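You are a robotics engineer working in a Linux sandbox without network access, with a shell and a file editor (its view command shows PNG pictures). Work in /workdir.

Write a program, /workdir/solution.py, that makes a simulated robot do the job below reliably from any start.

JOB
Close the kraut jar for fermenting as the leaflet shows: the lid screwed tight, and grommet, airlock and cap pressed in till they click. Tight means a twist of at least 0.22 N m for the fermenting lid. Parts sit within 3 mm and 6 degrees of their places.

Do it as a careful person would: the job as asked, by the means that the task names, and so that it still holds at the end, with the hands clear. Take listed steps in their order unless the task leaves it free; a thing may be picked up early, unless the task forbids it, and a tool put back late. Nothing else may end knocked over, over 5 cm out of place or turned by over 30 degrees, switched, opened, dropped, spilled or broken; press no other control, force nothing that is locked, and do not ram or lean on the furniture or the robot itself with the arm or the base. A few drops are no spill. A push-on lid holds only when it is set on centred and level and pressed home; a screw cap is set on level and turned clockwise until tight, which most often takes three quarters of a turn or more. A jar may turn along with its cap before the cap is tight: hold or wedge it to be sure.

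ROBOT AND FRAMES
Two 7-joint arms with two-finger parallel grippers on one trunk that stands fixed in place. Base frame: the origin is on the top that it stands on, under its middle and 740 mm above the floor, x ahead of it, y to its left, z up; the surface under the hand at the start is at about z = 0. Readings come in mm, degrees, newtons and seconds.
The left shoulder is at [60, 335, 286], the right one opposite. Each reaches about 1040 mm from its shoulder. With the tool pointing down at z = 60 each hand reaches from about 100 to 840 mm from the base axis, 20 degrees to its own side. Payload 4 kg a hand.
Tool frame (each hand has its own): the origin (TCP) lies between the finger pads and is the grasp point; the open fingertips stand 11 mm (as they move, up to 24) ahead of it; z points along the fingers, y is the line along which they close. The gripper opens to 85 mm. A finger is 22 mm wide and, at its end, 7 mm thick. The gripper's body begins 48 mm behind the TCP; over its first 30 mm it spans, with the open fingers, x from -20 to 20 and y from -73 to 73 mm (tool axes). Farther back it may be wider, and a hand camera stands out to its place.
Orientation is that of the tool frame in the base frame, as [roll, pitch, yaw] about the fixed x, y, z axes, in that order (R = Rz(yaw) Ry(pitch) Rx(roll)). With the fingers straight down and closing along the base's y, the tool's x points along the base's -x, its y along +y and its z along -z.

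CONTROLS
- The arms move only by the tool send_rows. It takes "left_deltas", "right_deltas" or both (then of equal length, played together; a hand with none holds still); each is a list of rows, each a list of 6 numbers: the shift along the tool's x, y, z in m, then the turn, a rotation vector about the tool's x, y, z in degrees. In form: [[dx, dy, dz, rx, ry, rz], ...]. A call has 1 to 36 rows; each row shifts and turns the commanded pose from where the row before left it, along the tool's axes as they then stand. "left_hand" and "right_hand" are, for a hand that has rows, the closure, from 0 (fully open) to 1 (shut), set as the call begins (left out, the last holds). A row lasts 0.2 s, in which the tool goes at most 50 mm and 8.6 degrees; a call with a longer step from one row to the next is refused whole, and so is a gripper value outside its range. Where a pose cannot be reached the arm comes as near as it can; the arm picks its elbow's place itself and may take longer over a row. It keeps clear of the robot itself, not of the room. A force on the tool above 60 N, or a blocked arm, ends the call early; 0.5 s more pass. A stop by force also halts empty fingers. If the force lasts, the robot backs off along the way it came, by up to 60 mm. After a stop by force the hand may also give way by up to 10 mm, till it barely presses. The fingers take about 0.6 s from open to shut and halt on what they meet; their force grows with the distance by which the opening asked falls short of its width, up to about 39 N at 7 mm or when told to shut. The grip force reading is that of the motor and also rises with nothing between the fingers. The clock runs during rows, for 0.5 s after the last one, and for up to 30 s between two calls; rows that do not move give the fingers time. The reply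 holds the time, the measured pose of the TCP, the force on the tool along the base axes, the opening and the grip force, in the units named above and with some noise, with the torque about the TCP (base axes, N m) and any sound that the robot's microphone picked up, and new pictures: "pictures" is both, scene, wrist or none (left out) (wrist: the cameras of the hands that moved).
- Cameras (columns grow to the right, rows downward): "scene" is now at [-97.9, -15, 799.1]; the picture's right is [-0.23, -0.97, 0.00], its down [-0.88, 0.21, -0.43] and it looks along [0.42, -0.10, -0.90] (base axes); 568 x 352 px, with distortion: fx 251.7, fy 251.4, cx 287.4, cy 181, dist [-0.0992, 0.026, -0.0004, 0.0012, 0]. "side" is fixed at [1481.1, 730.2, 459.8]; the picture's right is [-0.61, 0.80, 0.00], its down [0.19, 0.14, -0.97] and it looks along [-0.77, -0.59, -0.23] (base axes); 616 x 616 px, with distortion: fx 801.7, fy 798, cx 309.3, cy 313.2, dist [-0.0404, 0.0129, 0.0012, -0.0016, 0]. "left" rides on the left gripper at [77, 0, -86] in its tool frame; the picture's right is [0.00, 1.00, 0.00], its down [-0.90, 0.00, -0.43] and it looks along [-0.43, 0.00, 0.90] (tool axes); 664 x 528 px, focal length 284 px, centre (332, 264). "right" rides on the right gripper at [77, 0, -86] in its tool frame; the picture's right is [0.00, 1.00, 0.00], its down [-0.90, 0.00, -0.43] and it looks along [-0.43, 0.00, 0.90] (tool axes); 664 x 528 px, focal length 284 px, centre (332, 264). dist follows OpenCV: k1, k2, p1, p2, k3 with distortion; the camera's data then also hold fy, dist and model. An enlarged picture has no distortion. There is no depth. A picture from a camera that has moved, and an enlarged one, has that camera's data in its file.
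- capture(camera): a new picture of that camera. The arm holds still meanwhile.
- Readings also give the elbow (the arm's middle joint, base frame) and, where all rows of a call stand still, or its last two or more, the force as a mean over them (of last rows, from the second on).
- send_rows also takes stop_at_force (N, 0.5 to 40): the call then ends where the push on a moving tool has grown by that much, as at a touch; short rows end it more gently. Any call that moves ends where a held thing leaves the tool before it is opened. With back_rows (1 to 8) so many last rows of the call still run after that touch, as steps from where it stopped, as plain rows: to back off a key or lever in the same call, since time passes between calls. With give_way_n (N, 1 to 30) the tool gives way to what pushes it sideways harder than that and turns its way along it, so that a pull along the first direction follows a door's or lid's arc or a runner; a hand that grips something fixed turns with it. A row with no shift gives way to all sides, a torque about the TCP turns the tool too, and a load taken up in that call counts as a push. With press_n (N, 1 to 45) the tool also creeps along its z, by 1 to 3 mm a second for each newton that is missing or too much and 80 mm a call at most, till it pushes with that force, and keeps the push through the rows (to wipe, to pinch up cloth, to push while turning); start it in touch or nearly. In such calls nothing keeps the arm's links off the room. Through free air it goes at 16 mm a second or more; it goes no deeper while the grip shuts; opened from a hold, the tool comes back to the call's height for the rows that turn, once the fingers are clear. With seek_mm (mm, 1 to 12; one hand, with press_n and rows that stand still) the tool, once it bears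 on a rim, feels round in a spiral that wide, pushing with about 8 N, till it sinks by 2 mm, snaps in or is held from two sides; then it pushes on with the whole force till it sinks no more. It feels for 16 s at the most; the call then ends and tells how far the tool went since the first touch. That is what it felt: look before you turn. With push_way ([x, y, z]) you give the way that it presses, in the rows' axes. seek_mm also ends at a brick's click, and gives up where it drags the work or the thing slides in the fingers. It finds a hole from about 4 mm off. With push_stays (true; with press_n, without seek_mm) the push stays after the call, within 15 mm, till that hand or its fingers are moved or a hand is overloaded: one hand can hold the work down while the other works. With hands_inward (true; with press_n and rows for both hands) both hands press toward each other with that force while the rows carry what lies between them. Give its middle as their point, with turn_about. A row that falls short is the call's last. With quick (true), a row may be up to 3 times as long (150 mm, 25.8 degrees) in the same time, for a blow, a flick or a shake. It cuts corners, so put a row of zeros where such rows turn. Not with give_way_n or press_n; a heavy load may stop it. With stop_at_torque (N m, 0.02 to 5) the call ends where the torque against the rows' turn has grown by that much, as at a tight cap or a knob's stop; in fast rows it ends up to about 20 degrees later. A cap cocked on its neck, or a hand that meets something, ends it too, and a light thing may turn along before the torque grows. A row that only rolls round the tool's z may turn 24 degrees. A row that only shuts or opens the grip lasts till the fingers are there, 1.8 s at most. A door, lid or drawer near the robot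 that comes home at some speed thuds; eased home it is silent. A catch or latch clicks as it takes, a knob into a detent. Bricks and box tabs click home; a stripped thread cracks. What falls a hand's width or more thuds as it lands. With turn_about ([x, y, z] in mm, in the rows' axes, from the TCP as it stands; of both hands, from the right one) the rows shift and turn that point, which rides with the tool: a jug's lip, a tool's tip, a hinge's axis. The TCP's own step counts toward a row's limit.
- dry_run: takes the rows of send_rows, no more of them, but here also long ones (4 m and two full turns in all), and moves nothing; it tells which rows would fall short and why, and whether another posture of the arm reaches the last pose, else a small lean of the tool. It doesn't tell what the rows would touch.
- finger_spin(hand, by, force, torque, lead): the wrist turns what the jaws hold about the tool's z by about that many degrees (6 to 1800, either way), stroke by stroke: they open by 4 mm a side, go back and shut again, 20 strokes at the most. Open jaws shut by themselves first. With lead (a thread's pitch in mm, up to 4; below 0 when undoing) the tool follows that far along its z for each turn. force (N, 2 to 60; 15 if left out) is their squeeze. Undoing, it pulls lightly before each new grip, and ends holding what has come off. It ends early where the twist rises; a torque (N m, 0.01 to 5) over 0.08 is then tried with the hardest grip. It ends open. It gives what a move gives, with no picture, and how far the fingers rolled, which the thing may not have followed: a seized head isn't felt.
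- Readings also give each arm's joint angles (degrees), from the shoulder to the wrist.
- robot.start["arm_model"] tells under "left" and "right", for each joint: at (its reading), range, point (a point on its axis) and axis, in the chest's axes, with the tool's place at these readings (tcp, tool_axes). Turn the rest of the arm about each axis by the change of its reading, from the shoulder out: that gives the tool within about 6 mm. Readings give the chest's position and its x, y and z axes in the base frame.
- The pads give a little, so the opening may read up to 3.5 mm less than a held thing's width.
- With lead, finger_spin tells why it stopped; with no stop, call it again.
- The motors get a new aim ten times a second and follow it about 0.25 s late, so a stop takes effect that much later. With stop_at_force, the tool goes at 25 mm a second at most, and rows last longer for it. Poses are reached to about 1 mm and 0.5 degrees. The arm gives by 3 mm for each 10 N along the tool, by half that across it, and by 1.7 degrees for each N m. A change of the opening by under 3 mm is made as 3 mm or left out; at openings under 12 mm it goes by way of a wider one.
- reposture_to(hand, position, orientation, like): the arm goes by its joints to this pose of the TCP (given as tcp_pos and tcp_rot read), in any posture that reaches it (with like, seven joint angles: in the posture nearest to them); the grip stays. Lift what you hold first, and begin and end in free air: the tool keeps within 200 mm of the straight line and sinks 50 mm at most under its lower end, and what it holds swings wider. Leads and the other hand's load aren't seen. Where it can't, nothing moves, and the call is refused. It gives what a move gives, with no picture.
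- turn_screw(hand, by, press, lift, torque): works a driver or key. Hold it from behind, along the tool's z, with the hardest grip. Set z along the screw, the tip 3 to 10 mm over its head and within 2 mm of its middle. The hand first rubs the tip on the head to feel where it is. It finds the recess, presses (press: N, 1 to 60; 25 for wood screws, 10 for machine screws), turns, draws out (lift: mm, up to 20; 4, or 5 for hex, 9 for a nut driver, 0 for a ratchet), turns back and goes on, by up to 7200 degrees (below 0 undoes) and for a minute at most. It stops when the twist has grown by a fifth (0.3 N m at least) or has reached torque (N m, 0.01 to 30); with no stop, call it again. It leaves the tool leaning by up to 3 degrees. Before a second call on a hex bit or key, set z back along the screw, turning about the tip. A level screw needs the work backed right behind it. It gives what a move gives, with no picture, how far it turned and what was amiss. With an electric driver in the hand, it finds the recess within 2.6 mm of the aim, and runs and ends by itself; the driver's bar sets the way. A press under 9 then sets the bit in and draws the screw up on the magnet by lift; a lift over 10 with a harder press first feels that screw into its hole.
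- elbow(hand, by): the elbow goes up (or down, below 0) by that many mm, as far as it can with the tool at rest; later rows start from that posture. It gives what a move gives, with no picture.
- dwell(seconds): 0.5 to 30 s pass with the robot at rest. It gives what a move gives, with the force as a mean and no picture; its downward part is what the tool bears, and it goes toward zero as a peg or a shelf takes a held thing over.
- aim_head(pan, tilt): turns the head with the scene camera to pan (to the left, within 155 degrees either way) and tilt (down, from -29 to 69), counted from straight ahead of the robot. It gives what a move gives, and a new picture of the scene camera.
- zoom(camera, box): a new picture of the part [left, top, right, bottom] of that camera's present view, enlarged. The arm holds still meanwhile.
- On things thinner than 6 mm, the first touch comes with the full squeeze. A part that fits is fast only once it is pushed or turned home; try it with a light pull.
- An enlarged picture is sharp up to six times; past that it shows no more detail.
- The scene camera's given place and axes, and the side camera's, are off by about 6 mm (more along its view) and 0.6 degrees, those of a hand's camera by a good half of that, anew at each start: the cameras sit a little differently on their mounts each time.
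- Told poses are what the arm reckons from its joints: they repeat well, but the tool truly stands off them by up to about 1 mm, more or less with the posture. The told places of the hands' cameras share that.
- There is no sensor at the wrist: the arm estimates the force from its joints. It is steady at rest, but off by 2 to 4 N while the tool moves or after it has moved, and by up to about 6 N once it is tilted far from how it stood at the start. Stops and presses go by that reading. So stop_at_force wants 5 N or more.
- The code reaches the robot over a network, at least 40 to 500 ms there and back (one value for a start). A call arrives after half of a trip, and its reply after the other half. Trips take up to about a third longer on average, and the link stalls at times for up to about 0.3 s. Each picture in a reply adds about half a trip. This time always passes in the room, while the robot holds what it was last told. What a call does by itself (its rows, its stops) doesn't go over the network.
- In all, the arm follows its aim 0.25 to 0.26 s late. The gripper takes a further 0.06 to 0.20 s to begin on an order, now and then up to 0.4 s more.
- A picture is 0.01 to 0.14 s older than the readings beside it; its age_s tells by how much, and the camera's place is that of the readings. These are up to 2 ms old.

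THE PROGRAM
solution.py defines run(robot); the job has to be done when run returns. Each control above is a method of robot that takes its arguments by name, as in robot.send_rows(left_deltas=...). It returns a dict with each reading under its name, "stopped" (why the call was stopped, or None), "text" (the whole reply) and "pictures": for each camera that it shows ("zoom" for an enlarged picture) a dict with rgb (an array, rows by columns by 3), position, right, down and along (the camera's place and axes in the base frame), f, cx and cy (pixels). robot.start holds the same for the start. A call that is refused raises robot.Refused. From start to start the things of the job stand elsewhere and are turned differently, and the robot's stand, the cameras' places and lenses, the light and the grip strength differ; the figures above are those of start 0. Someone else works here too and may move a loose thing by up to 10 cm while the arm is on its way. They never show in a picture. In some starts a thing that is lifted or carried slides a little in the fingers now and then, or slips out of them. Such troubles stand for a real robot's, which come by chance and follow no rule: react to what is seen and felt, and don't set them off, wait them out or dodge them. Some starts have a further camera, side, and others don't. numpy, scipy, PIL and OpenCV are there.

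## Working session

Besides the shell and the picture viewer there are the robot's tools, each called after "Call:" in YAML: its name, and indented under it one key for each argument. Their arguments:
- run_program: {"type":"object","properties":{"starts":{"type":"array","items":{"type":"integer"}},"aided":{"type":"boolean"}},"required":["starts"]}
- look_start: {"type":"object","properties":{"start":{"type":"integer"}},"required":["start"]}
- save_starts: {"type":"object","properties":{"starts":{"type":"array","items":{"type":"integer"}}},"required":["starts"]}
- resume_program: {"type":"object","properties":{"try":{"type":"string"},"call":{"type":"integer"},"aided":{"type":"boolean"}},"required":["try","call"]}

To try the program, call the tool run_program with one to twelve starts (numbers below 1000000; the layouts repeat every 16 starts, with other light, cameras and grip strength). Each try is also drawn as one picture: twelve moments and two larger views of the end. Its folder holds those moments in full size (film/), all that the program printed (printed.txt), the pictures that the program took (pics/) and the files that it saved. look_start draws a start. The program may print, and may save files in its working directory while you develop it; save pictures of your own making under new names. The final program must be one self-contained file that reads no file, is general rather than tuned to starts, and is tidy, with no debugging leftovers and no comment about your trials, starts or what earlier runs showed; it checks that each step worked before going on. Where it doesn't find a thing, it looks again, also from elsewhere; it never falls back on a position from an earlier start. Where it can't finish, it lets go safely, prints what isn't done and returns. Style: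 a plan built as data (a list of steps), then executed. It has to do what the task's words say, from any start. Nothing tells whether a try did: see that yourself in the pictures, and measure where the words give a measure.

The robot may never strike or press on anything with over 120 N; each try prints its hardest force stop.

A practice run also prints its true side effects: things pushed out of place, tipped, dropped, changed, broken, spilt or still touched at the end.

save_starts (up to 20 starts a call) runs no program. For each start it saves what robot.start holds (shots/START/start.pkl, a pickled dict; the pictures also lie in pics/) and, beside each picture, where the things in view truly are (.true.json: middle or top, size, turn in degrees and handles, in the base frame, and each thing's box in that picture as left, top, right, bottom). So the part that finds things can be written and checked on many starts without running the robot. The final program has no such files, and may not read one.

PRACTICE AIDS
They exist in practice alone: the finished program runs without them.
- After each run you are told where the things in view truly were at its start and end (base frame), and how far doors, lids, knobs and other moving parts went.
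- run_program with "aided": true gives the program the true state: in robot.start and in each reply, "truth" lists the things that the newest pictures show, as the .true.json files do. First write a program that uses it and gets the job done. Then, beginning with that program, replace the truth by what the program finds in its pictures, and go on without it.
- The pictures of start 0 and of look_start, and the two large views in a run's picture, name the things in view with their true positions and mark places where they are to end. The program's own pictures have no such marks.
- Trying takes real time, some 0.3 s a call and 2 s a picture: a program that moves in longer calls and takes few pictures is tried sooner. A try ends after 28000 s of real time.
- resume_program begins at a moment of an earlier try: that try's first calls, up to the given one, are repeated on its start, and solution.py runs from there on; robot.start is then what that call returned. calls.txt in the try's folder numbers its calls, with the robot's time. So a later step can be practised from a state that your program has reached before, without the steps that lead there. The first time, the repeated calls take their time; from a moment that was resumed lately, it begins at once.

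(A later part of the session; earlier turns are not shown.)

```bash
cd /workdir; cat dev/p1_geom.py dev/p2_shapes.py dev/p6_room.py
```

```text
# ----------------------------------------------------------------------------- geometry

UP = np.array([0.0, 0.0, 1.0])


def vec(*values):
    return np.array(values, float)


def unit(v):
    return v / max(np.linalg.norm(v), 1e-12)


def heading(degrees):
    return vec(np.cos(np.radians(degrees)), np.sin(np.radians(degrees)), 0)


def bearing(v):
    return float(np.degrees(np.arctan2(v[1], v[0])))


def wrap(degrees):
    return (degrees + 180) % 360 - 180


def angle_between(a, b):
    return float(np.degrees(np.arccos(np.clip(unit(a) @ unit(b), -1, 1))))


def turn(rotation_vector):
    """Rotation matrix of a rotation vector in degrees."""
    return cv2.Rodrigues(np.radians(np.asarray(rotation_vector, float)))[0]


def turn_onto(a, b):
    """The smallest rotation that takes the direction a to the direction b."""
    axis = np.cross(a, b)
    if np.linalg.norm(axis) < 1e-9:
        axis = np.cross(a, vec(0.6, 0.8, 0.01))
    return turn(unit(axis) * angle_between(a, b))


def roll_pitch_yaw(R):
    yaw = bearing(R[:, 0])
    rest = turn(-UP * yaw) @ R
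    return [bearing((rest[1, 1], -rest[1, 2])), bearing((rest[0, 0], -rest[2, 0])), yaw]


class Pose:
    """A rigid placement: origin p (mm) and axes R."""

    def __init__(self, p=(0, 0, 0), R=np.eye(3)):
        self.p, self.R = np.array(p, float), np.array(R, float)

    def __matmul__(self, other):
        return Pose(self.p + self.R @ other.p, self.R @ other.R)

    @property
    def z(self):
        return self.R[:, 2]

    def inverse(self):
        return Pose(-self.R.T @ self.p, self.R.T)

    def carry(self, points):
        return np.asarray(points) @ self.R.T + self.p

    def local(self, points):
        return (np.asarray(points) - self.p) @ self.R

    def shifted(self, by):
        return Pose(self.p + by, self.R)

    def nudged(self, step, about=(0, 0, 0)):
        """Shifted by step[:3] and turned by step[3:] (degrees) about one of its own points."""
        R = turn(step[3:]) @ self.R
        return Pose(self.carry(about) + step[:3] - R @ np.asarray(about, float), R)

    def step_to(self, other):
        return np.r_[other.p - self.p, Rotation.from_matrix(other.R @ self.R.T).as_rotvec(degrees=True)]


def hand_axes(yaw, lean=0.0):
    """Tool axes with the fingers down, the camera toward yaw and the wrist leaning over to the camera's side."""
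    x = heading(yaw)
    return turn(np.cross(UP, x) * lean) @ np.c_[x, np.cross(-UP, x), -UP]


# ----------------------------------------------------------------------------- shapes

def ring(radius, z, count=None, centre=(0, 0)):
    """Points and tangents of a level circle."""
    a = np.linspace(0, 2 * np.pi, count or int(np.clip(radius * 4, 24, 110)), endpoint=False)
    points = np.c_[centre[0] + radius * np.cos(a), centre[1] + radius * np.sin(a), np.full(len(a), float(z))]
    return points, np.c_[-np.sin(a), np.cos(a), 0 * a]


def line(a, b, spacing=2.0):
    """Points and tangents of a straight edge."""
    a, b = np.asarray(a, float), np.asarray(b, float)
    count = max(2, int(np.linalg.norm(b - a) / spacing))
    return a + (np.arange(count)[:, None] + 0.5) / count * (b - a), np.tile(unit(b - a), (count, 1))


def loop(corners, spacing=2.0):
    return [line(a, b, spacing) for a, b in zip(corners, np.roll(corners, -1, 0))]


def joined(curves):
    return np.vstack([c[0] for c in curves]), np.vstack([c[1] for c in curves])


class Shape:
    """A solid with its edges, faces and points spread over its skin, in its own frame, standing on z = 0."""

    edges = faces = skin = None
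    radius = height = 0.0

    def contours(self, eye):
        return []

    @property
    def middle(self):
        return vec(0, 0, self.height / 2)

    def hides(self, points, eye):
        """Which points lie behind the solid as seen from the eye."""
        return np.zeros(len(points), bool)

    def outline(self, eye):
        """The edge points, with their tangents, that the eye can see."""
        points, tangents = joined(self.edges + self.contours(eye))
        seen = ~self.hides(points, eye)
        return points[seen], tangents[seen]


class Round(Shape):
    """A turned part. Its profile lists (radius, z) round the section; a third value marks a soft edge."""

    GRID = 5

    def __init__(self, *profile):
        self.profile = np.array([p[:2] for p in profile], float)
        self.radius, self.height = self.profile.max(0)
        self.edges = [ring(p[0], p[1]) for p in profile if p[0] > 0 and len(p) == 2]
        section = np.zeros((int(self.height * self.GRID) + 9, int(self.radius * self.GRID) + 9), np.uint8)
        corners = self.profile * self.GRID + [0, 4]
        cv2.fillPoly(section, [np.round(corners).astype(np.int32)], 1)
        self.section = cv2.erode(section, np.ones((3, 3), np.uint8)) > 0
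        rings = np.array([ring(r, z, 28)[0] for r, z in self.profile])
        onward = np.roll(rings, -1, 0)
        self.faces = np.stack([rings, np.roll(rings, -1, 1), np.roll(onward, -1, 1), onward], 2).reshape(-1, 4, 3)
        spacing = 1.5 + self.radius / 8
        along = np.vstack([side[0] for side in loop(np.c_[self.profile, 0 * self.profile[:, 0]], spacing)])
        self.skin = np.vstack([ring(r, z, 1 + int(5 * r / spacing))[0] for r, z, _ in along if r > 0])

    def resting(self, place, tilt=0.0, yaw=0.0):
        """Its pose on the table, with the middle over a place and the axis tipped over toward yaw."""
        R = turn(np.cross(UP, heading(yaw)) * tilt)
        lowest = (self.profile @ vec(-np.sin(np.radians(tilt)), R[2, 2])).min()
        return Pose(vec(*(place[:2] - (R @ self.middle)[:2]), -lowest), R)

    def hides(self, points, eye):
        way = eye - points
        way /= np.linalg.norm(way, axis=1, keepdims=True)
        probes = points[:, None] + way[:, None] * np.arange(0.9, np.hypot(2 * self.radius, self.height), 1.4)[:, None]
        rows = np.clip(np.round(probes[..., 2] * self.GRID).astype(int) + 4, 0, self.section.shape[0] - 1)
        columns = np.round(np.hypot(probes[..., 0], probes[..., 1]) * self.GRID).astype(int)
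        return self.section[rows, np.minimum(columns, self.section.shape[1] - 1)].any(1)

    def contours(self, eye):
        curves = []
        for (r, z), (r_next, z_next) in zip(self.profile, np.roll(self.profile, -1, 0)):
            if r == r_next and z_next - z > 4 and 0 < r < np.hypot(*eye[:2]):
                spread = np.degrees(np.arccos(r / np.hypot(*eye[:2])))
                for side in (-spread, spread):
                    foot = r * heading(bearing(eye) + side)
                    curves.append(line(foot + UP * z, foot + UP * z_next, 1.5))
        return curves


class Prism(Shape):
    """A convex plan drawn up to a height, with further edges on or above it."""

    def __init__(self, plan, height, extra=(), foot=True):
        low, high = np.c_[plan, np.zeros(len(plan))], np.c_[plan, np.full(len(plan), float(height))]
        self.radius, self.height = np.linalg.norm(plan, axis=1).max(), height
        self.edges = loop(high) + (loop(low) if foot else []) + list(extra)
        self.faces = [high] + list(np.stack([low, np.roll(low, -1, 0), np.roll(high, -1, 0), high], 1))
        self.skin = np.vstack([np.vstack([side[0] for side in loop(high * [k, k, 1], 8.0)]) for k in (0.3, 0.6, 0.9)])
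        self.normals = np.cross(np.roll(low, -1, 0) - low, UP)[:, :2]
        self.normals /= np.linalg.norm(self.normals, axis=1, keepdims=True)
        self.offsets = (self.normals * plan).sum(1)

    def resting(self, place, tilt=0.0, yaw=0.0):
        return Pose(vec(*place[:2], 0), turn(UP * yaw))

    def hides(self, points, eye):
        normals = np.vstack([np.c_[self.normals, 0 * self.offsets], UP, -UP])
        outside = points @ normals.T - (np.r_[self.offsets, self.height, 0] - 0.3)
        rate = (eye - points) @ normals.T + 1e-9
        leave = np.where(rate > 0, -outside / rate, 1).min(1)
        return np.where(rate < 0, -outside / rate, 0).max(1) < leave


class Board(Shape):
    """A leaning sheet: its lower edge lies along x, and it leans back toward y."""

    def __init__(self, width, depth, height):
        self.radius, self.depth, self.height = width / 2, depth, height
        self.faces = [vec(self.radius, depth, height) * [[-1, 0, 0], [1, 0, 0], [1, 1, 1], [-1, 1, 1]]]
        self.edges = loop(self.faces[0], 8.0)


def square(half, corner=0.0):
    """The plan of a square, its corners rounded by that radius."""
    if not corner:
        return half * np.array([[1.0, 1], [-1, 1], [-1, -1], [1, -1]])
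    return np.array([((half - corner) * 2 ** 0.5 * heading(quarter + 45) + corner * heading(quarter + a))[:2]
                     for quarter in range(0, 360, 90) for a in np.linspace(0, 90, 6)])


# ----------------------------------------------------------------------------- room to move

class Solid:
    """A box, or with one number for its plan a cylinder, between two heights of a frame."""

    def __init__(self, frame, plan, low, high):
        self.frame = frame @ Pose(UP * (low + high) / 2)
        self.half = np.r_[plan, (high - low) / 2]
        self.extent = np.abs(self.frame.R) @ self.half[[0, -2, -1]]

    @classmethod
    def rod(cls, a, b, radius):
        return cls(Pose(a, turn_onto(UP, b - a)), radius, -0.7 * radius, np.linalg.norm(b - a) + 0.7 * radius)

    def distance(self, points):
        local = np.abs(self.frame.local(points))
        if len(self.half) == 2:
            local = np.c_[np.hypot(local[:, 0], local[:, 1]), local[:, 2]]
        over = local - self.half
        return np.linalg.norm(np.maximum(over, 0), axis=1) + np.minimum(over.max(1), 0)


def clearance(solids, points, radii=0.0, enough=40.0):
    """The least distance between solids and balls, counted up to what is enough."""
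    low, high = points.min(0) - np.max(radii) - enough, points.max(0) + np.max(radii) + enough
    near = [s for s in solids if (s.frame.p + s.extent > low).all() and (s.frame.p - s.extent < high).all()]
    return min([enough] + [(solid.distance(points) - radii).min() for solid in near])


def solids_of(thing, pose):
    shape = thing.shape
    if thing is JAR:
        return [Solid(pose, (65, 65), 0, 29), Solid(pose, (48, 48), 0, 108), Solid(pose, 42, 0, 135)]
    if thing is LEAFLET:
        sheet = pose @ Pose(R=turn_onto(UP, vec(0, shape.depth, shape.height)))
        behind = pose @ Pose((0, 300, 0))
        return [Solid(sheet @ Pose((0, 50, 0)), (shape.radius + 12, 62), 0, np.hypot(shape.depth, shape.height) + 12),
                Solid(behind, (shape.radius + 60, 105), 0, 1500)]
    if isinstance(shape, Prism):
        return [Solid(pose, shape.offsets[:2], 0, shape.height)]
    return [Solid(pose, r, z, z_next + 1) for (r, z), (r_next, z_next) in zip(shape.profile, shape.profile[1:])
            if r == r_next > 0 and z_next > z]


HEAD_POLE = [Solid(Pose(), 53, 0, 60), Solid(Pose((-30, 0, 0)), (100, 29), 0, 105),
             Solid.rod(vec(0, 0, 100), vec(-90, 0, 780), 30), Solid(Pose((-110, 0, 0)), 100, 700, 900)]
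CAMERA_BOXES = np.array([[(40, -15, -120), (99, 15, -83)], [(-45, -46, -165), (81, 46, -135)],
                         [(-56, -25, -122), (40, 25, -81)]])


def hand_cloud(gap, part=None, held=None):
    """Points (x, y, z, radius) that stand for a gripper and what it holds, in the tool frame."""
    pieces = []
    for low, high in np.concatenate([finger_boxes(gap), CAMERA_BOXES]):
        slim = low[2] > -35 and high[2] > 0
        counts = np.ceil((high - low) / (9 if slim else 21)).astype(int) + 1
        grid = np.stack(np.meshgrid(*map(np.linspace, low, high, counts)), -1).reshape(-1, 3)
        pieces.append(np.c_[grid, np.full(len(grid), 0 if slim else 4)])
    if part is not None:
        rims = held.carry(np.vstack([ring(r, z, 16)[0] for r, z in part.shape.profile]))
        pieces.append(np.c_[rims, np.zeros(len(rims))])
    return np.vstack(pieces)


@dataclass
class Reach:
    """A checked way for an arm to a tool pose: straight in from the hover pose."""

    arm: Arm
    tool: Pose
    hover: Pose
    posture: np.ndarray
    cost: float
    opening: float = 85.0


class Room:
    """Where everything is, and the ways for the arms through it."""

    def __init__(self, arms):
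        self.arms, self.where, self.stack = arms, {}, [JAR]
        self.marks = [arm.chain.shoulder[:2] for arm in arms]
        # Walls and shelves may stand anywhere above the elbows and outside the shoulders.
        self.bounds = [Solid(Pose(), (2000, 2000), 800, 1500)]
        self.bounds += [Solid(Pose((0, y + 305 * np.sign(y), 0)), (420, 200), 0, 1500) for _, y in self.marks]

    @staticmethod
    def aloft(arm, distance, inward):
        """The posture with the elbow up and the hand high, this far from the shoulder and turned toward the middle."""
        shoulder = arm.chain.shoulder
        yaw = -inward * np.sign(shoulder[1])
        return arm.chain.solve(Pose(shoulder * [1, 1, 0] + heading(yaw) * distance + UP * 400, hand_axes(yaw)))

    def parking(self, arm):
        return self.aloft(arm, 245, 10)

    def note(self, thing, pose):
        self.where[thing] = pose
        corners = pose.carry(thing.shape.faces[0]) if thing is LEAFLET else [pose.p]
        self.marks += [corner[:2] for corner in corners]

    def beyond_known(self, points):
        """How far points lie outside the part of the table that things were seen on, where walls may stand."""
        hull = cv2.convexHull(np.array(self.marks + [(0, 0)], np.float32))[:, 0].astype(float)
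        normals = (np.roll(hull, -1, 0) - hull)[:, ::-1] * [1, -1]
        normals /= np.linalg.norm(normals, axis=1, keepdims=True)
        return (points[:, :2] @ normals.T - (normals * hull).sum(1)).max(1)

    def solids(self, arm, skip=()):
        """All that the arm has to keep off while the other arm is parked."""
        solids = HEAD_POLE + self.bounds
        solids += [solid for thing, pose in self.where.items() if thing not in skip for solid in solids_of(thing, pose)]
        for other in self.arms:
            solids.append(Solid(Pose(other.chain.shoulder * [1, 1, 0]), 52, 0, other.chain.shoulder[2]))
            if other is not arm:
                (points,), _, (tool,) = other.chain.place([self.parking(other)])
                joints = [*points[1::2], tool.p - 100 * tool.z]
                solids += [Solid.rod(a, b, 70) for a, b in zip(joints, joints[1:])] + [Solid(tool, 110, -170, 30)]
        return solids

    def leeway(self, arm, postures, cloud, solids, tools=None):
        """Over some postures: the least distance to a solid, the least height, the most beyond the known table."""
        joints, _, reckoned = arm.chain.place(postures)
        tools = tools or reckoned
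        shoulder, elbow, wrist = joints[:, 1], joints[:, 3], joints[:, 5]
        flange = np.array([tool.p - 145 * tool.z for tool in tools])
        links = np.vstack([a + share * (b - a) for a, b, start in ((shoulder, elbow, 0.45), (elbow, wrist, 0), (wrist, flange, 0))
                           for share in np.linspace(start, 1, 6)])
        hand = np.vstack([tool.carry(cloud[:, :3]) for tool in tools])
        bodies = (links, np.repeat([58, 54, 46], 6 * len(tools))), (hand, np.tile(cloud[:, 3], len(tools)))
        return (min(clearance(solids, points, radii) for points, radii in bodies),
                min((points[:, 2] - radii).min() for points, radii in bodies),
                max((self.beyond_known(points) + radii).max() for points, radii in bodies))

    def reach(self, arm, tool, hover, cloud, solids, least=3.0):
        """The way from a hover pose to a tool pose with its cost, or None where it is out of reach or blocked."""
        tools = [hover.nudged(hover.step_to(tool) * share) for share in (0, 0.4, 0.7, 1)]
        hand, radii = np.vstack([pose.carry(cloud[:, :3]) for pose in tools]), np.tile(cloud[:, 3], len(tools))
        hand_clear, best = clearance(solids, hand, radii), None
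        if hand_clear < least or (hand[:, 2] - radii).min() < -0.5:
            return None
        for swivel in (0, 20, -20, 40, -40):
            if best is not None and best.cost < 0.25 * abs(swivel) + 10 + max(0, 30 - hand_clear):
                break
            postures = [arm.chain.solve(hover, swivel)]
            for pose in tools[1:]:
                postures.append(None if postures[-1] is None else arm.chain.solve(pose, swivel, postures[-1]))
            if postures[-1] is None or np.abs(np.diff(postures, axis=0)).max() > 30:
                continue
            clear, height, beyond = self.leeway(arm, postures, cloud[::9], solids, tools)
            margin, bent = min(map(arm.chain.margin, postures)), min(abs(q[3]) for q in postures)
            if clear >= least and height > -0.5 and beyond < 260 and bent > 14:
                cost = (max(0, 30 - min(clear, hand_clear)) + 0.6 * max(0, 25 - margin) + 0.5 * max(0, 45 - bent)
                        + 0.25 * abs(swivel) + 0.15 * max(0, beyond - 60) + 0.02 * abs(postures[0][6]))
                if best is None or cost < best.cost:
                    best = Reach(arm, tool, hover, postures[0], cost)
        return best

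    def stopovers(self, arm, ends):
        """Postures that a route may pass: its ends raised and drawn in, and high ones with the fingers down."""
        chain, found = arm.chain, [self.parking(arm)]
        for posture, tool in zip(ends, chain.place(ends)[2]):
            inward = unit((chain.shoulder - tool.p) * [1, 1, 0])
            for rise, back in ((60, 0), (150, 0), (260, 0), (60, 80), (150, 150), (100, -100)):
                found.append(chain.solve(tool.shifted(UP * rise + inward * back), chain.swivel(posture), posture))
            for distance, turned in product((320, 500), (-bearing(-inward) * np.sign(chain.shoulder[1]), 25)):
                found.append(np.r_[self.aloft(arm, distance, turned)[:6], posture[6]])
        return [posture for posture in found if posture is not None]

    def route(self, arm, start, goal, cloud, skip=(), barred=()):
        """Postures that lead to the goal by straight lines in the joints, clear of everything; None if there are none."""
        solids = self.solids(arm, skip)
        ends = [start, goal]
        nodes = ends + self.stopovers(arm, ends)
        at_ends = np.array([self.leeway(arm, [end], cloud, solids) for end in ends])

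        def free(a, b):
            if any(np.abs(nodes[a] - one).max() < 3 and np.abs(nodes[b] - other).max() < 3 for one, other in barred):
                return False
            touched = at_ends[[end for end in (0, 1) if end in (a, b)]]
            count = int((np.abs(nodes[b] - nodes[a]) / (4, 4, 4, 4, 6, 6, 12)).max()) + 2
            clear, height, beyond = self.leeway(arm, np.linspace(nodes[a], nodes[b], count), cloud, solids)
            return (clear >= min([30, *touched[:, 0] - 3]) and height >= min([50, *touched[:, 1] - 3])
                    and beyond <= max(130, *at_ends[:, 2]) + 25)

        queue, done = [(0.0, [0])], set()
        while queue:
            _, way = heapq.heappop(queue)
            if way[-1] in done or (len(way) > 1 and not free(*way[-2:])):
                continue
            if way[-1] == 1:
                return [nodes[index] for index in way[1:]]
            done.add(way[-1])
            for onward in set(range(len(nodes))) - done:
                longer = way + [onward]
                hops = np.abs(np.diff([nodes[index] for index in longer + [1]], axis=0))
                heapq.heappush(queue, (hops.max(1).sum() + 0.2 * hops.sum() + 25 * len(longer), longer))
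        return None


# ----------------------------------------------------------------------------- ways to take and to put a part

YAWS = range(0, 360, 15)
HOVER = 85.0


def stands(pose):
    return pose.z[2] > 0.9


def grasps(part, pose, lean, roll, opening):
    """Tool poses that take a part where it rests. The wrist leans along the fingers' width; round a lying part it rolls."""
    grip = part.grip
    point = pose.carry(UP * grip.level)
    depth = grip.bite if stands(pose) else point[2] - 3.5
    for yaw in YAWS if stands(pose) else bearing(pose.z) + vec(0, 180):
        R = turn(pose.z * roll) @ hand_axes(yaw, lean)
        aside = -11 * R[2, 0]
        bite = min(12, (depth - (11 - abs(aside)) * abs(R[2, 0]) - (opening / 2 + 7) * abs(R[2, 1])) / -R[2, 2])
        for beside in {grip.beside, -grip.beside} if bite > 0.5 else ():
            yield Pose(point - R @ vec(aside, beside, tip_reach(grip.width) - bite), R)


def ways_to_take(room, part, leans, slack=18.0):
    """All checked reaches for a part, the best first; slack is the play between it and the open fingers."""
    pose, opening, found = room.where[part], part.grip.width + slack, []
    cloud, skip = hand_cloud(opening), [part] + (room.stack if pose.p[2] > 60 else [])
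    rolls = (0,) if stands(pose) or slack > 10 else (0, 22, -22)
    for arm in room.arms:
        solids = room.solids(arm, skip)
        for lean, roll in product(leans, rolls):
            for tool in grasps(part, pose, lean, roll, opening):
                reach = room.reach(arm, tool, tool.shifted(-HOVER * tool.z), cloud, solids)
                if reach is not None:
                    sight = np.linspace(reach.hover.carry((77, 0, -86)), pose.carry(part.shape.middle), 20)
                    reach.cost += max(0, 25 - clearance(solids, sight)) + 0.015 * np.abs(reach.posture - arm.posture).sum()
                    reach.cost += (0.9 if stands(pose) else 0.15) * abs(lean) + 0.5 * abs(roll)
                    reach.opening = opening
                    found.append(reach)
    return sorted(found, key=lambda reach: reach.cost)


def way_to_put(room, arm, start, part, held, goal, rise):
    """The best reach with a clear route that brings a held part down to a goal, which may turn about the upright."""
    from_above = (goal @ held.inverse()).z[2] < -0.85
    solids = room.solids(arm, [part] + (room.stack if from_above and goal.p[2] > 60 else []))
    cloud, found = hand_cloud(part.grip.width + 10), []
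    for yaw in YAWS:
        placed = goal.nudged(np.r_[0, 0, 0, UP * yaw], part.shape.middle)
        tool = placed @ held.inverse()
        reach = room.reach(arm, tool, tool.shifted(UP * rise), cloud, solids)
        if reach is not None:
            reach.cost += 0.02 * np.abs(reach.posture - start).sum()
            found.append(reach)
    laden = hand_cloud(part.grip.width, part, held)
    return next((reach for reach in sorted(found, key=lambda reach: reach.cost)[:5]
                 if room.route(arm, start, reach.posture, laden, [part])
                 and room.route(arm, reach.posture, room.parking(arm), cloud, [part])), None)


def free_places(room, arm, part):
    """Open places on the table that are easy to reach, the best first."""
    places = np.mgrid[150:700:25, -300:301:25, 15:16].reshape(3, -1).T.astype(float)
    solids = room.solids(arm, [part])
    space = np.min([solid.distance(places) for solid in solids], 0) - part.shape.radius
    costs = (np.maximum(0, 90 - space) + np.maximum(0, 180 - np.linalg.norm(places - room.where[JAR].p, axis=1))
             + sum(0.3 * np.maximum(0, np.abs(np.linalg.norm((places - a.chain.shoulder)[:, :2], axis=1) - 450) - 80)
                   * (1 if a is arm else 0.3) for a in room.arms))
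    usable = (space > 25) & (room.beyond_known(places) < -10)
    return places[usable][np.argsort(costs[usable])] * [1, 1, 0]
```

```bash
cd /workdir; cat dev/p3_view.py dev/p4_find.py
```

```text
# ----------------------------------------------------------------------------- pictures

TABLE_RGB = vec(165, 135, 100)


class Mount:
    """How a camera truly sits, against the place that is told for it, and how it renders the table."""

    def __init__(self):
        self.error = np.zeros(6)
        self.table_rgb = None

    def correct(self, told):
        return told @ Pose(self.error[:3], turn(self.error[3:]))


class View:
    """One picture, free of distortion, with its camera and the fingers that stand in its way."""

    def __init__(self, picture, mount, tool=None, gap=None):
        self.f, self.centre = picture["f"], vec(picture["cx"], picture["cy"])
        self.rgb = np.ascontiguousarray(picture["rgb"])
        if picture.get("dist") is not None:
            lens = np.array([[self.f, 0, self.centre[0]], [0, picture.get("fy", self.f), self.centre[1]], [0, 0, 1]])
            plain = lens.copy()
            plain[1, 1] = self.f
            self.rgb = cv2.undistort(self.rgb, lens, np.array(picture["dist"], float), None, plain)
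        u, _, vt = np.linalg.svd(np.c_[picture["right"], picture["down"], picture["along"]])
        self.told = Pose(picture["position"], u @ vt)
        self.mount, self.tool, self.gap = mount, tool, gap
        self.size = np.array(self.rgb.shape[1::-1])
        self.smooth = cv2.GaussianBlur(np.sqrt(self.rgb.astype(np.float32) / 255), (0, 0), 0.8)
        self.table_rgb = mount.table_rgb = self.table_colour()

    def table_colour(self):
        """The table's colour just ahead of the robot; a narrow view keeps what its camera saw last."""
        places = np.mgrid[100:700:12, -200:200:12, 0:1].reshape(3, -1).T
        places = places[self.shows(places)]
        last = self.mount.table_rgb
        if len(places) < 60 or (last is not None and self.f > self.size[0]):
            return TABLE_RGB if last is None else last
        colours = self.sample(self.project(places)[None], self.rgb)[0] + 1.0
        if last is not None:
            ratios = np.log(colours / last)
            colours = colours[(np.ptp(ratios, axis=1) < 0.2) & (np.abs(ratios[:, 1]) < 0.5)]
        return np.median(colours, 0) if len(colours) >= 40 else last

    @cached_property
    def hsv(self):
        """Hue (-60 to 300), saturation and brightness, balanced so that the table has brightness 1."""
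        balanced = self.smooth ** 2 * (255 * TABLE_RGB / self.table_rgb / TABLE_RGB[0]).astype(np.float32)
        hsv = cv2.cvtColor(balanced, cv2.COLOR_RGB2HSV)
        hsv[..., 0] = (hsv[..., 0] + 60) % 360 - 60
        return hsv

    def coloured(self, colour):
        low, high = np.array(colour, float).T
        return cv2.inRange(self.hsv, low, high) > 0

    @property
    def camera(self):
        return self.mount.correct(self.told)

    def project(self, points, camera=None):
        local = (camera or self.camera).local(points)
        return local[..., :2] / np.maximum(local[..., 2:], 1.0) * self.f + self.centre - 0.5

    def on_level(self, pixels, z):
        """Where the rays through these pixels meet the height z."""
        camera, pixels = self.camera, np.asarray(pixels, float)
        rays = np.concatenate([(pixels + 0.5 - self.centre) / self.f, np.ones(pixels.shape[:-1] + (1,))], -1)
        rays = rays @ camera.R.T
        return camera.p + rays * (z - camera.p[2]) / np.minimum(rays[..., 2:], -1e-3)

    def scale(self, point):
        """Pixels per mm at a point."""
        return self.f / max(self.camera.local(point)[2], 1.0)

    def shows(self, points, border=2):
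        pixels = self.project(points)
        inside = ((pixels > border) & (pixels < self.size - 1 - border)).all(-1)
        if self.tool is None:
            return inside
        return inside & ~behind_fingers(self.tool.local(points), self.tool.local(self.camera.p), self.gap)

    def sample(self, pixels, image=None):
        pixels = np.asarray(pixels, np.float32)
        flat = pixels.reshape(-1, pixels.shape[-2], 2)
        image = self.smooth if image is None else image
        values = cv2.remap(image, flat[..., 0], flat[..., 1], cv2.INTER_LINEAR, borderMode=cv2.BORDER_REPLICATE)
        return values.reshape(pixels.shape[:-1] + image.shape[2:])

    def cover(self, shape, pose):
        """The mask of the pixels that a thing covers."""
        mask = np.zeros(self.rgb.shape[:2], np.uint8)
        camera = pose.inverse() @ self.camera
        faces = shape.faces
        for face in self.project(faces, camera) if isinstance(faces, np.ndarray) else [self.project(f, camera) for f in faces]:
            cv2.fillConvexPoly(mask, np.round(np.clip(face, -4000, 4000) * 8).astype(np.int32), 1, shift=3)
        return mask > 0


def tip_reach(gap):
    """How far the fingertips stand ahead of the TCP at an opening."""
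    return np.sqrt(57.5 ** 2 - (gap / 2 - 5) ** 2) - 32.6


def finger_boxes(gap):
    """Pad, backing, knuckle, links and body of both fingers as (low, high) corners in the tool frame."""
    y, tip = gap / 2, tip_reach(gap)
    one = np.array([[(-11, y, tip - 38), (11, y + 7, tip)],
                    [(-7.5, y + 7, tip - 43), (7.5, y + 14, tip - 6)],
                    [(-14, y - 1, tip - 56), (14, y + 31, tip - 38)],
                    [(-20, min(y, 0.6 * y + 4), -60), (20, 61 + 0.28 * y, tip - 56)],
                    [(-20, 0, -100), (20, 61 + 0.28 * y, -56)]])
    other = one.copy()
    other[:, :, 1] = -one[:, ::-1, 1]
    return np.concatenate([one, other])


def behind_fingers(points, eye, gap):
    """Which points (tool frame) the gripper hides from its own camera."""
    boxes = finger_boxes(gap) + vec(-0.8, 0.8)[:, None]
    way = (points - eye)[..., None, None, :] + 1e-9
    crossings = (boxes - eye) / way
    enter, leave = crossings.min(-2).max(-1), crossings.max(-2).min(-1)
    return ((enter < leave) & (enter < 1) & (leave > 0)).any(-1)


# ----------------------------------------------------------------------------- fitting shapes to edges

EDGE_FLOOR = 0.006


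def in_sight(view, points, screens):
    """Which points are in the picture and not behind the fingers or one of the screens: (shape, pose) pairs."""
    seen = view.shows(points)
    for shape, pose in screens:
        seen &= ~shape.hides(pose.local(points), pose.local(view.camera.p))
    return seen


def visible_edges(view, shape, pose, screens=()):
    """A thing's edge points in view: in its own frame, in the picture, and their normals there."""
    points, tangents = shape.outline(pose.local(view.camera.p))
    placed = pose.carry(points)
    seen = in_sight(view, placed, screens)
    pixels = view.project(placed[seen])
    along = view.project(pose.carry(points + 0.1 * tangents)[seen]) - pixels
    along /= np.linalg.norm(along, axis=1, keepdims=True) + 1e-12
    return points[seen], pixels, along[:, ::-1] * [1, -1]


def edge_profiles(view, pixels, normals, reach):
    """How sharply the colour changes at whole-pixel steps along each normal."""
    steps = np.arange(-reach - 1, reach + 2)
    across = pixels[:, None] + normals[:, None] * steps[:, None]
    along = normals[:, None, ::-1] * [1, -1]
    colours = sum(view.sample(across + along * side) for side in (-1.5, 0, 1.5)) / 3
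    change = (colours[:, 2:] - colours[:, :-2]) / 2
    grey = change.mean(-1, keepdims=True)
    return np.sqrt(grey[..., 0] ** 2 + 3 * ((change - grey) ** 2).sum(-1))


def nearest_edges(view, pixels, normals, reach):
    """For each point, the offset along its normal to the likeliest edge, and how clear that edge is."""
    reach = int(np.ceil(reach)) + 1
    strength = edge_profiles(view, pixels, normals, reach)
    before, middle, after = strength[:, :-2], strength[:, 1:-1], strength[:, 2:]
    steps = np.arange(1 - reach, reach)
    clear = np.where((middle > before) & (middle >= after), middle ** 2 / (middle ** 2 + EDGE_FLOOR ** 2), 0)
    best = (clear * np.sqrt(middle) * np.exp(-(steps / reach) ** 2 * 2)).argmax(1)
    rows = np.arange(len(pixels))
    a, b, c = before[rows, best], middle[rows, best], after[rows, best]
    return steps[best] + np.clip((a - c) / (2 * np.minimum(a - 2 * b + c, -1e-9)), -0.5, 0.5), clear[rows, best]


def fit_edges(sights, place, spread, reaches, screens=()):
    """Least squares on edges; gives the poses and the unknowns. sights: (view, shape) pairs; place(x) gives the
    shapes' poses; spread: how far each unknown is expected from zero; reaches: search widths in mm, round by round."""
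    spread = np.array(spread, float)
    x = np.zeros(len(spread))
    for reach in reaches:
        found = []
        for (view, shape), pose in zip(sights, place(x)):
            points, pixels, normals = visible_edges(view, shape, pose, screens)
            width = max(2.0, reach * view.scale(pose.carry(shape.middle)))
            offsets, clear = nearest_edges(view, pixels, normals, width) if len(points) else (np.zeros(0),) * 2
            found.append((points, normals, pixels + normals * offsets[:, None], clear, np.full(len(points), width)))

        def misses(values):
            return np.concatenate([((view.project(pose.carry(f[0])) - f[2]) * f[1]).sum(1)
                                   for (view, _), pose, f in zip(sights, place(values), found)])

        clear, width = (np.concatenate([f[i] for f in found]) for i in (3, 4))
        miss = misses(x)
        slopes = np.array([(misses(x + 0.01 * axis) - miss) / 0.01 for axis in np.eye(len(x))]).T
        step = np.zeros(len(x))
        for softness in (1.0, 0.6, 0.4, 0.3):
            weights = clear / (1 + ((miss + slopes @ step) / (softness * width)) ** 2) ** 2 / (0.5 * width) ** 2
            step = -np.linalg.solve(slopes.T @ (slopes * weights[:, None]) + np.diag(spread ** -2),
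                                    slopes.T @ (weights * miss) + x / spread ** 2)
        x = x + step
    return place(x), x


def edge_support(view, shape, pose, screens=()):
    """The share of a thing's visible edges that the picture bears out."""
    points, pixels, normals = visible_edges(view, shape, pose, screens)
    if len(points) < 20:
        return 0.0
    width = max(1.2, 0.4 * view.scale(pose.carry(shape.middle)))
    offsets, clear = nearest_edges(view, pixels, normals, 2 * width)
    return float(np.mean(clear * (np.abs(offsets) < width)))


def edge_votes(view, shape, pose, shifts, spacing, screens):
    """How much edge the outline meets under each of these shifts."""
    points, _, normals = visible_edges(view, shape, pose, screens)
    if len(points) < 20:
        return np.zeros(len(shifts))
    every = 1 + len(points) // 250
    points, normals = points[::every], normals[::every]
    width = max(1.0, spacing * view.scale(pose.carry(shape.middle)))
    soft = view.smooth if width < 1.3 else cv2.GaussianBlur(view.smooth, (0, 0), 0.6 * width)
    moved = view.project(pose.carry(points) + shifts[:, None])
    change = (view.sample(moved + normals * width, soft) - view.sample(moved - normals * width, soft)) / 2
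    grey = change.mean(-1, keepdims=True)
    strength = np.sqrt(grey[..., 0] ** 2 + 3 * ((change - grey) ** 2).sum(-1))
    return (strength / (strength + 4 * EDGE_FLOOR)).mean(1)


def slide_to_edges(views, shape, pose, ways, reach, screens=()):
    """The pose, shifted along two directions by up to reach mm, whose outline meets the most edges."""
    scale = max(view.scale(pose.carry(shape.middle)) for view in views)
    ticks = np.linspace(-reach, reach, int(np.clip(reach * scale, 5, 14)) * 2 + 1)
    shifts = np.stack(np.meshgrid(ticks, ticks), -1).reshape(-1, 2) @ np.array(ways)
    votes = sum(edge_votes(view, shape, pose, shifts, ticks[1] - ticks[0], screens) for view in views)
    return pose.shifted(shifts[votes.argmax()]) if votes.any() else pose


LEVEL = (vec(1, 0, 0), vec(0, 1, 0))
FINE = (2.5, 1.5, 1.0, 0.6, 0.4, 0.4)


def fit_pose(views, shape, pose, spread, reaches=FINE, screens=()):
    """Refine a pose; spread gives the play in x, y, z (mm) and about them (degrees), 0 where it is fixed."""
    free = np.flatnonzero(spread)

    def place(x):
        step = np.zeros(6)
        step[free] = x
        return [pose.nudged(step, shape.middle)] * len(views)

    return fit_edges([(view, shape) for view in views], place, np.array(spread)[free], reaches, screens)[0][0]


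# ----------------------------------------------------------------------------- finding things

@dataclass
class Sighting:
    view: View
    pose: Pose
    score: float


def share_in_view(view, shape, pose, screens=()):
    outline = shape.outline(pose.local(view.camera.p))[0]
    return len(visible_edges(view, shape, pose, screens)[0]) / max(len(outline), 1)


def match(view, thing, pose, screens=()):
    """From 0 to 1: how well the picture shows the thing at that pose, by its edges and its colour."""
    if share_in_view(view, thing.shape, pose, screens) < 0.4:
        return 0.0
    support = edge_support(view, thing.shape, pose, screens)
    skin = pose.carry(thing.shape.skin)
    pixels = view.project(skin[in_sight(view, skin, [(thing.shape, pose), *screens])]).round().astype(int)
    share = view.coloured(thing.colour)[pixels[:, 1], pixels[:, 0]].sum() / max(len(pixels), 1)
    return support * float(np.interp(share, (0.05, 0.4), (0.85 if thing.dark_hole else 0.0, 1.0)))


def on_table(places):
    distances = np.hypot(places[..., 0], places[..., 1])
    return (distances > 62) & (distances < 1150) & (places[..., 0] > -150)


def blobs(view, mask, z, least, most):
    """The patches of a mask that would cover between least and most mm^2 at the height z: (place, patch)."""
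    count, labels, stats, centres = cv2.connectedComponentsWithStats(mask.astype(np.uint8))
    places = view.on_level(centres, z)
    depths = view.camera.local(places)[:, 2]
    areas = stats[:, 4] * (depths / view.f) ** 2 * depths / np.linalg.norm(places - view.camera.p, axis=1)
    good = (areas > least) & (areas < most) & (stats[:, 4] > 5) & on_table(places) & view.shows(places)
    return [(places[i], labels == i) for i in sorted(np.flatnonzero(good[1:]) + 1, key=lambda i: -areas[i])]


def likely_places(view, thing, ignore):
    """Where patches of the thing's colour, or dark spots like its hole, lie in a picture."""
    shape = thing.shape
    plan = np.pi * shape.radius ** 2
    mask = cv2.morphologyEx((view.coloured(thing.colour) & ~ignore).astype(np.uint8), cv2.MORPH_OPEN, np.ones((2, 2)))
    found = blobs(view, mask, shape.height / 2, 0.12 * plan, 2 * plan + 4 * shape.radius * shape.height)[:6]
    if thing.dark_hole:
        value = view.hsv[..., 2]
        size = int(28 * view.scale(view.on_level(view.size / 2, 0))) | 1
        dark = value < 0.72 * cv2.morphologyEx(value, cv2.MORPH_CLOSE, np.ones((size + 4, size + 4)))
        for place, _ in blobs(view, dark & ~ignore, shape.height, 30, 260):
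            around = np.median(view.sample(view.project(place + ring(14, 0)[0])[None], view.hsv)[0], 0)
            if 10 < around[0] < 36 and around[2] > 0.55:
                found.append((place, None))
    return found


def first_guesses(view, thing, place, patch, tilt):
    """The resting poses at a place that are worth fitting."""
    shape = thing.shape
    if isinstance(shape, Prism):
        return [shape.resting(place, 0, yaw) for yaw in (0, 22, 45, 68)]
    if tilt % 180 == 0:
        return [shape.resting(place, tilt)]
    if patch is None:
        return []
    rated = []
    for yaw in range(0, 360, 18):
        pose = shape.resting(place, tilt, yaw)
        cover = cv2.moments(view.cover(shape, pose).astype(np.uint8))
        if cover["m00"]:
            pose = pose.shifted(place - view.on_level(vec(cover["m10"], cover["m01"]) / cover["m00"], place[2]))
            cover = view.cover(shape, pose)
            rated.append((np.count_nonzero(cover & patch) / np.count_nonzero(cover | patch), yaw, pose))
    rated.sort(key=lambda entry: -entry[0])
    opposite = [entry for entry in rated if abs(wrap(entry[1] - rated[0][1])) > 120]
    return [pose for overlap, _, pose in rated[:1] + opposite[:1] if overlap > 0.35]


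def settle(views, shape, pose, reach, screens=()):
    """Fit a resting thing: it may shift over its support and turn about the upright."""
    turns = isinstance(shape, Prism) or abs(pose.z[2]) < 0.99
    pose = slide_to_edges(views, shape, pose, LEVEL, reach, screens)
    return fit_pose(views, shape, pose, (3, 3, 0, 0, 0, 10 if turns else 0), (3, 2, 1.2, 0.7, 0.4), screens)


def sightings(view, thing, tilts, ignore, near=None, within=np.inf):
    """All places in one picture where the thing seems to rest, the best first."""
    found = []
    for place, patch in likely_places(view, thing, ignore):
        if near is not None and np.hypot(*(place - near)[:2]) > within:
            continue
        for tilt in tilts:
            for guess in first_guesses(view, thing, place, patch, tilt):
                if share_in_view(view, thing.shape, guess) > 0.6:
                    pose = settle([view], thing.shape, guess, 5 if patch is None else 6 + thing.shape.radius / 4)
                    found.append(Sighting(view, pose, match(view, thing, pose)))
    return sorted((s for s in found if s.score > 0.5), key=lambda s: -s.score)


def agreed(found, shape):
    """Of sightings from several pictures, those of the one place that has the most support: one per picture."""
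    middles = np.array([s.pose.carry(shape.middle) for s in found]).reshape(-1, 3)
    groups = []
    for middle in middles:
        close = [s for s, other in zip(found, middles) if np.linalg.norm(other - middle) < 22]
        groups.append(list({id(s.view): s for s in sorted(close, key=lambda s: s.score)}.values()))
    return max(groups, key=lambda group: sum((s.score - 0.45) ** 2 for s in group), default=[])


def best_fit(thing, group):
    """The resting pose that suits all pictures of a group of sightings best, and how well."""
    views, guesses = [s.view for s in group], []
    for s in sorted(group, key=lambda s: -s.score):
        if all(angle_between(s.pose.z, guess.z) > 25 for guess in guesses):
            guesses.append(s.pose)
    fits = [settle(views, thing.shape, guess, 6) for guess in guesses]
    return max(((np.mean([match(view, thing, pose) for view in views]), pose) for pose in fits), key=lambda fit: fit[0])


def fit_raised(views, shape, pose, screens, play=3.0, reach=5.0):
    """Fit a part on the jar, where it may also stand high or lean."""
    pose = slide_to_edges(views, shape, pose, LEVEL, reach, screens)
    return fit_pose(views, shape, pose, (2, 2, play, 1.5 * play, 1.5 * play, 0), (play,) + FINE, screens)


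def fit_in_hand(view, part, held):
    """A held part's pose in the tool frame, and how well it matches. Between the pads it may have slid or tipped,
    and rubber is squashed."""
    tool, shape, soft = view.tool, part.shape, part.grip.squashes > 0

    def squashed(extra=0.0):
        return tool @ Pose(R=np.diag([1, min(1, view.gap / part.grip.width - 0.02) + extra if soft else 1, 1]))

    def moved(start, x):
        return start.nudged(x[:6], start.local(vec(0, 0, 12)))

    fits = []
    for tip, reach in [(0, 0)] + [(tip, 16) for tip in (0, 6, -6, 14, -14, 25, -25, 40, -40)]:
        start = moved(held, vec(0, 0, 0, 0, tip, 0))
        if reach:
            shift = slide_to_edges([view], shape, squashed() @ start, tool.R.T[::2], reach).p - (squashed() @ start).p
            start = start.shifted(shift @ tool.R)
        (pose,), x = fit_edges([(view, shape)], lambda x: [squashed(x[6]) @ moved(start, x)], (2, 0.5, 2, 2, 5, 2, 0.02), FINE)
        fits.append((match(view, part, pose) - 0.002 * (abs(tip) + reach), moved(start, x)))
        if fits[-1][0] > 0.78:
            break
    return max(fits, key=lambda fit: fit[0])


def jar_place(views):
    """The middle of the largest patch of kraut, or None."""
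    places = []
    for view in views:
        mask = cv2.morphologyEx(view.coloured(JAR.colour).astype(np.uint8), cv2.MORPH_OPEN, np.ones((3, 3)))
        patches = blobs(view, mask, 65, 2500, 22000)
        if patches:
            places.append(min(patches, key=lambda found: np.median(view.hsv[found[1], 0]))[0])
    return np.median(places, 0) * [1, 1, 0] if places else None


def fit_jar(views, place):
    """The jar's pose from several pictures at once, as its glass shows too many edges for one."""
    shape = JAR.shape
    guesses = [slide_to_edges(views, shape, shape.resting(place, 0, yaw), LEVEL, 16) for yaw in range(0, 90, 10)]
    pose = max(guesses, key=lambda guess: sum(edge_votes(v, shape, guess, np.zeros((1, 3)), 1.2, ()) for v in views))
    return fit_pose(views, shape, pose, (2, 2, 0, 0, 0, 5), (1.5, 1.2, 0.8, 0.6, 0.4, 0.4))


def find_leaflet(views, jar):
    """The leaflet's pose, or None: a white board that faces the jar, with bare table round its foot."""
    board = LEAFLET.shape
    inner = vec(board.radius, board.depth, board.height) * [(x, h, h) for x in np.linspace(-0.92, 0.92, 7)
                                                           for h in (0.06, 0.3, 0.6, 0.9)]
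    outer = np.array([(x, -18, 0) for x in np.linspace(-200, 200, 7)] + [(x, y, 0) for x in (-230, 230) for y in (0, 25)])
    whites = [cv2.blur(view.coloured(WHITE).astype(np.float32), (7, 7)) for view in views]

    def best(grid):
        along = np.c_[np.cos(np.radians(grid[:, 2])), np.sin(np.radians(grid[:, 2])), 0 * grid[:, 2]]
        axes = np.stack([along, np.cross(UP, along), np.tile(UP, (len(grid), 1))], 1)
        means = []
        for probes in (inner, outer):
            points = probes @ axes + (grid * [1, 1, 0])[:, None]
            total, weight = 0.0, 0.0
            for view, white in zip(views, whites):
                pixels = view.project(points)
                seen = ((pixels > 0) & (pixels < view.size * [1, 1 if view.tool is None else 0.6])).all(-1)
                total, weight = total + view.sample(pixels, white) * seen, weight + seen
            means.append(((total + 0.15) / (weight + 0.3)).mean(1))
        scores = means[0] - means[1]
        return grid[scores.argmax()], scores.max()

    coarse = np.mgrid[-100:1000:20, -700:700:20, -50:51:10].reshape(3, -1).T.astype(float)
    away = coarse[:, :2] - jar[:2]
    coarse[:, 2] += np.degrees(np.arctan2(away[:, 1], away[:, 0])) - 90
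    coarse = coarse[np.abs(np.linalg.norm(away, axis=1) - 370) < 230]
    rough = max((best(part) for part in np.array_split(coarse, 8)), key=lambda found: found[1])[0]
    (x, y, yaw), score = best(rough + np.mgrid[-30:31:5, -30:31:5, -10:11:2].reshape(3, -1).T)
    if score < 0.4:
        return None
    return fit_pose(views, board, Pose((x, y, 0), turn(UP * yaw)), (15, 15, 0, 0, 0, 3), (14, 10, 7, 5))


def calibrate(mount, groups):
    """Set a hand camera's mount so that its sightings of each standing thing meet in one place."""
    marks = []
    for index, (shape, group) in enumerate(groups):
        for s in group:
            if s.view.mount is mount and share_in_view(s.view, shape, s.pose) > 0.9:
                middle = fit_pose([s.view], shape, s.pose, (3, 3, 5, 0, 0, 0), (1.5, 1, 0.6, 0.4)).carry(shape.middle)
                seen = s.view.camera.local(middle)
                marks.append((index, s.view, s.pose.carry(shape.middle), seen[:2] / seen[2]))
    starts = {index: middle for index, _, middle, _ in marks}

    def misses(x):
        mount.error = x[:6]
        moves = x[6:].reshape(-1, 2)
        seen = [(view.camera.local(starts[index] + vec(*moves[index], 0)), ray) for index, view, _, ray in marks]
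        return np.r_[np.ravel([at[:2] - ray * at[2] for at, ray in seen]), x[:3] / 20, x[3:6] / 2, x[6:] / 100]

    mount.error = least_squares(misses, np.zeros(6 + 2 * len(groups)), loss="soft_l1", f_scale=0.3).x[:6]
    return len(marks)
```

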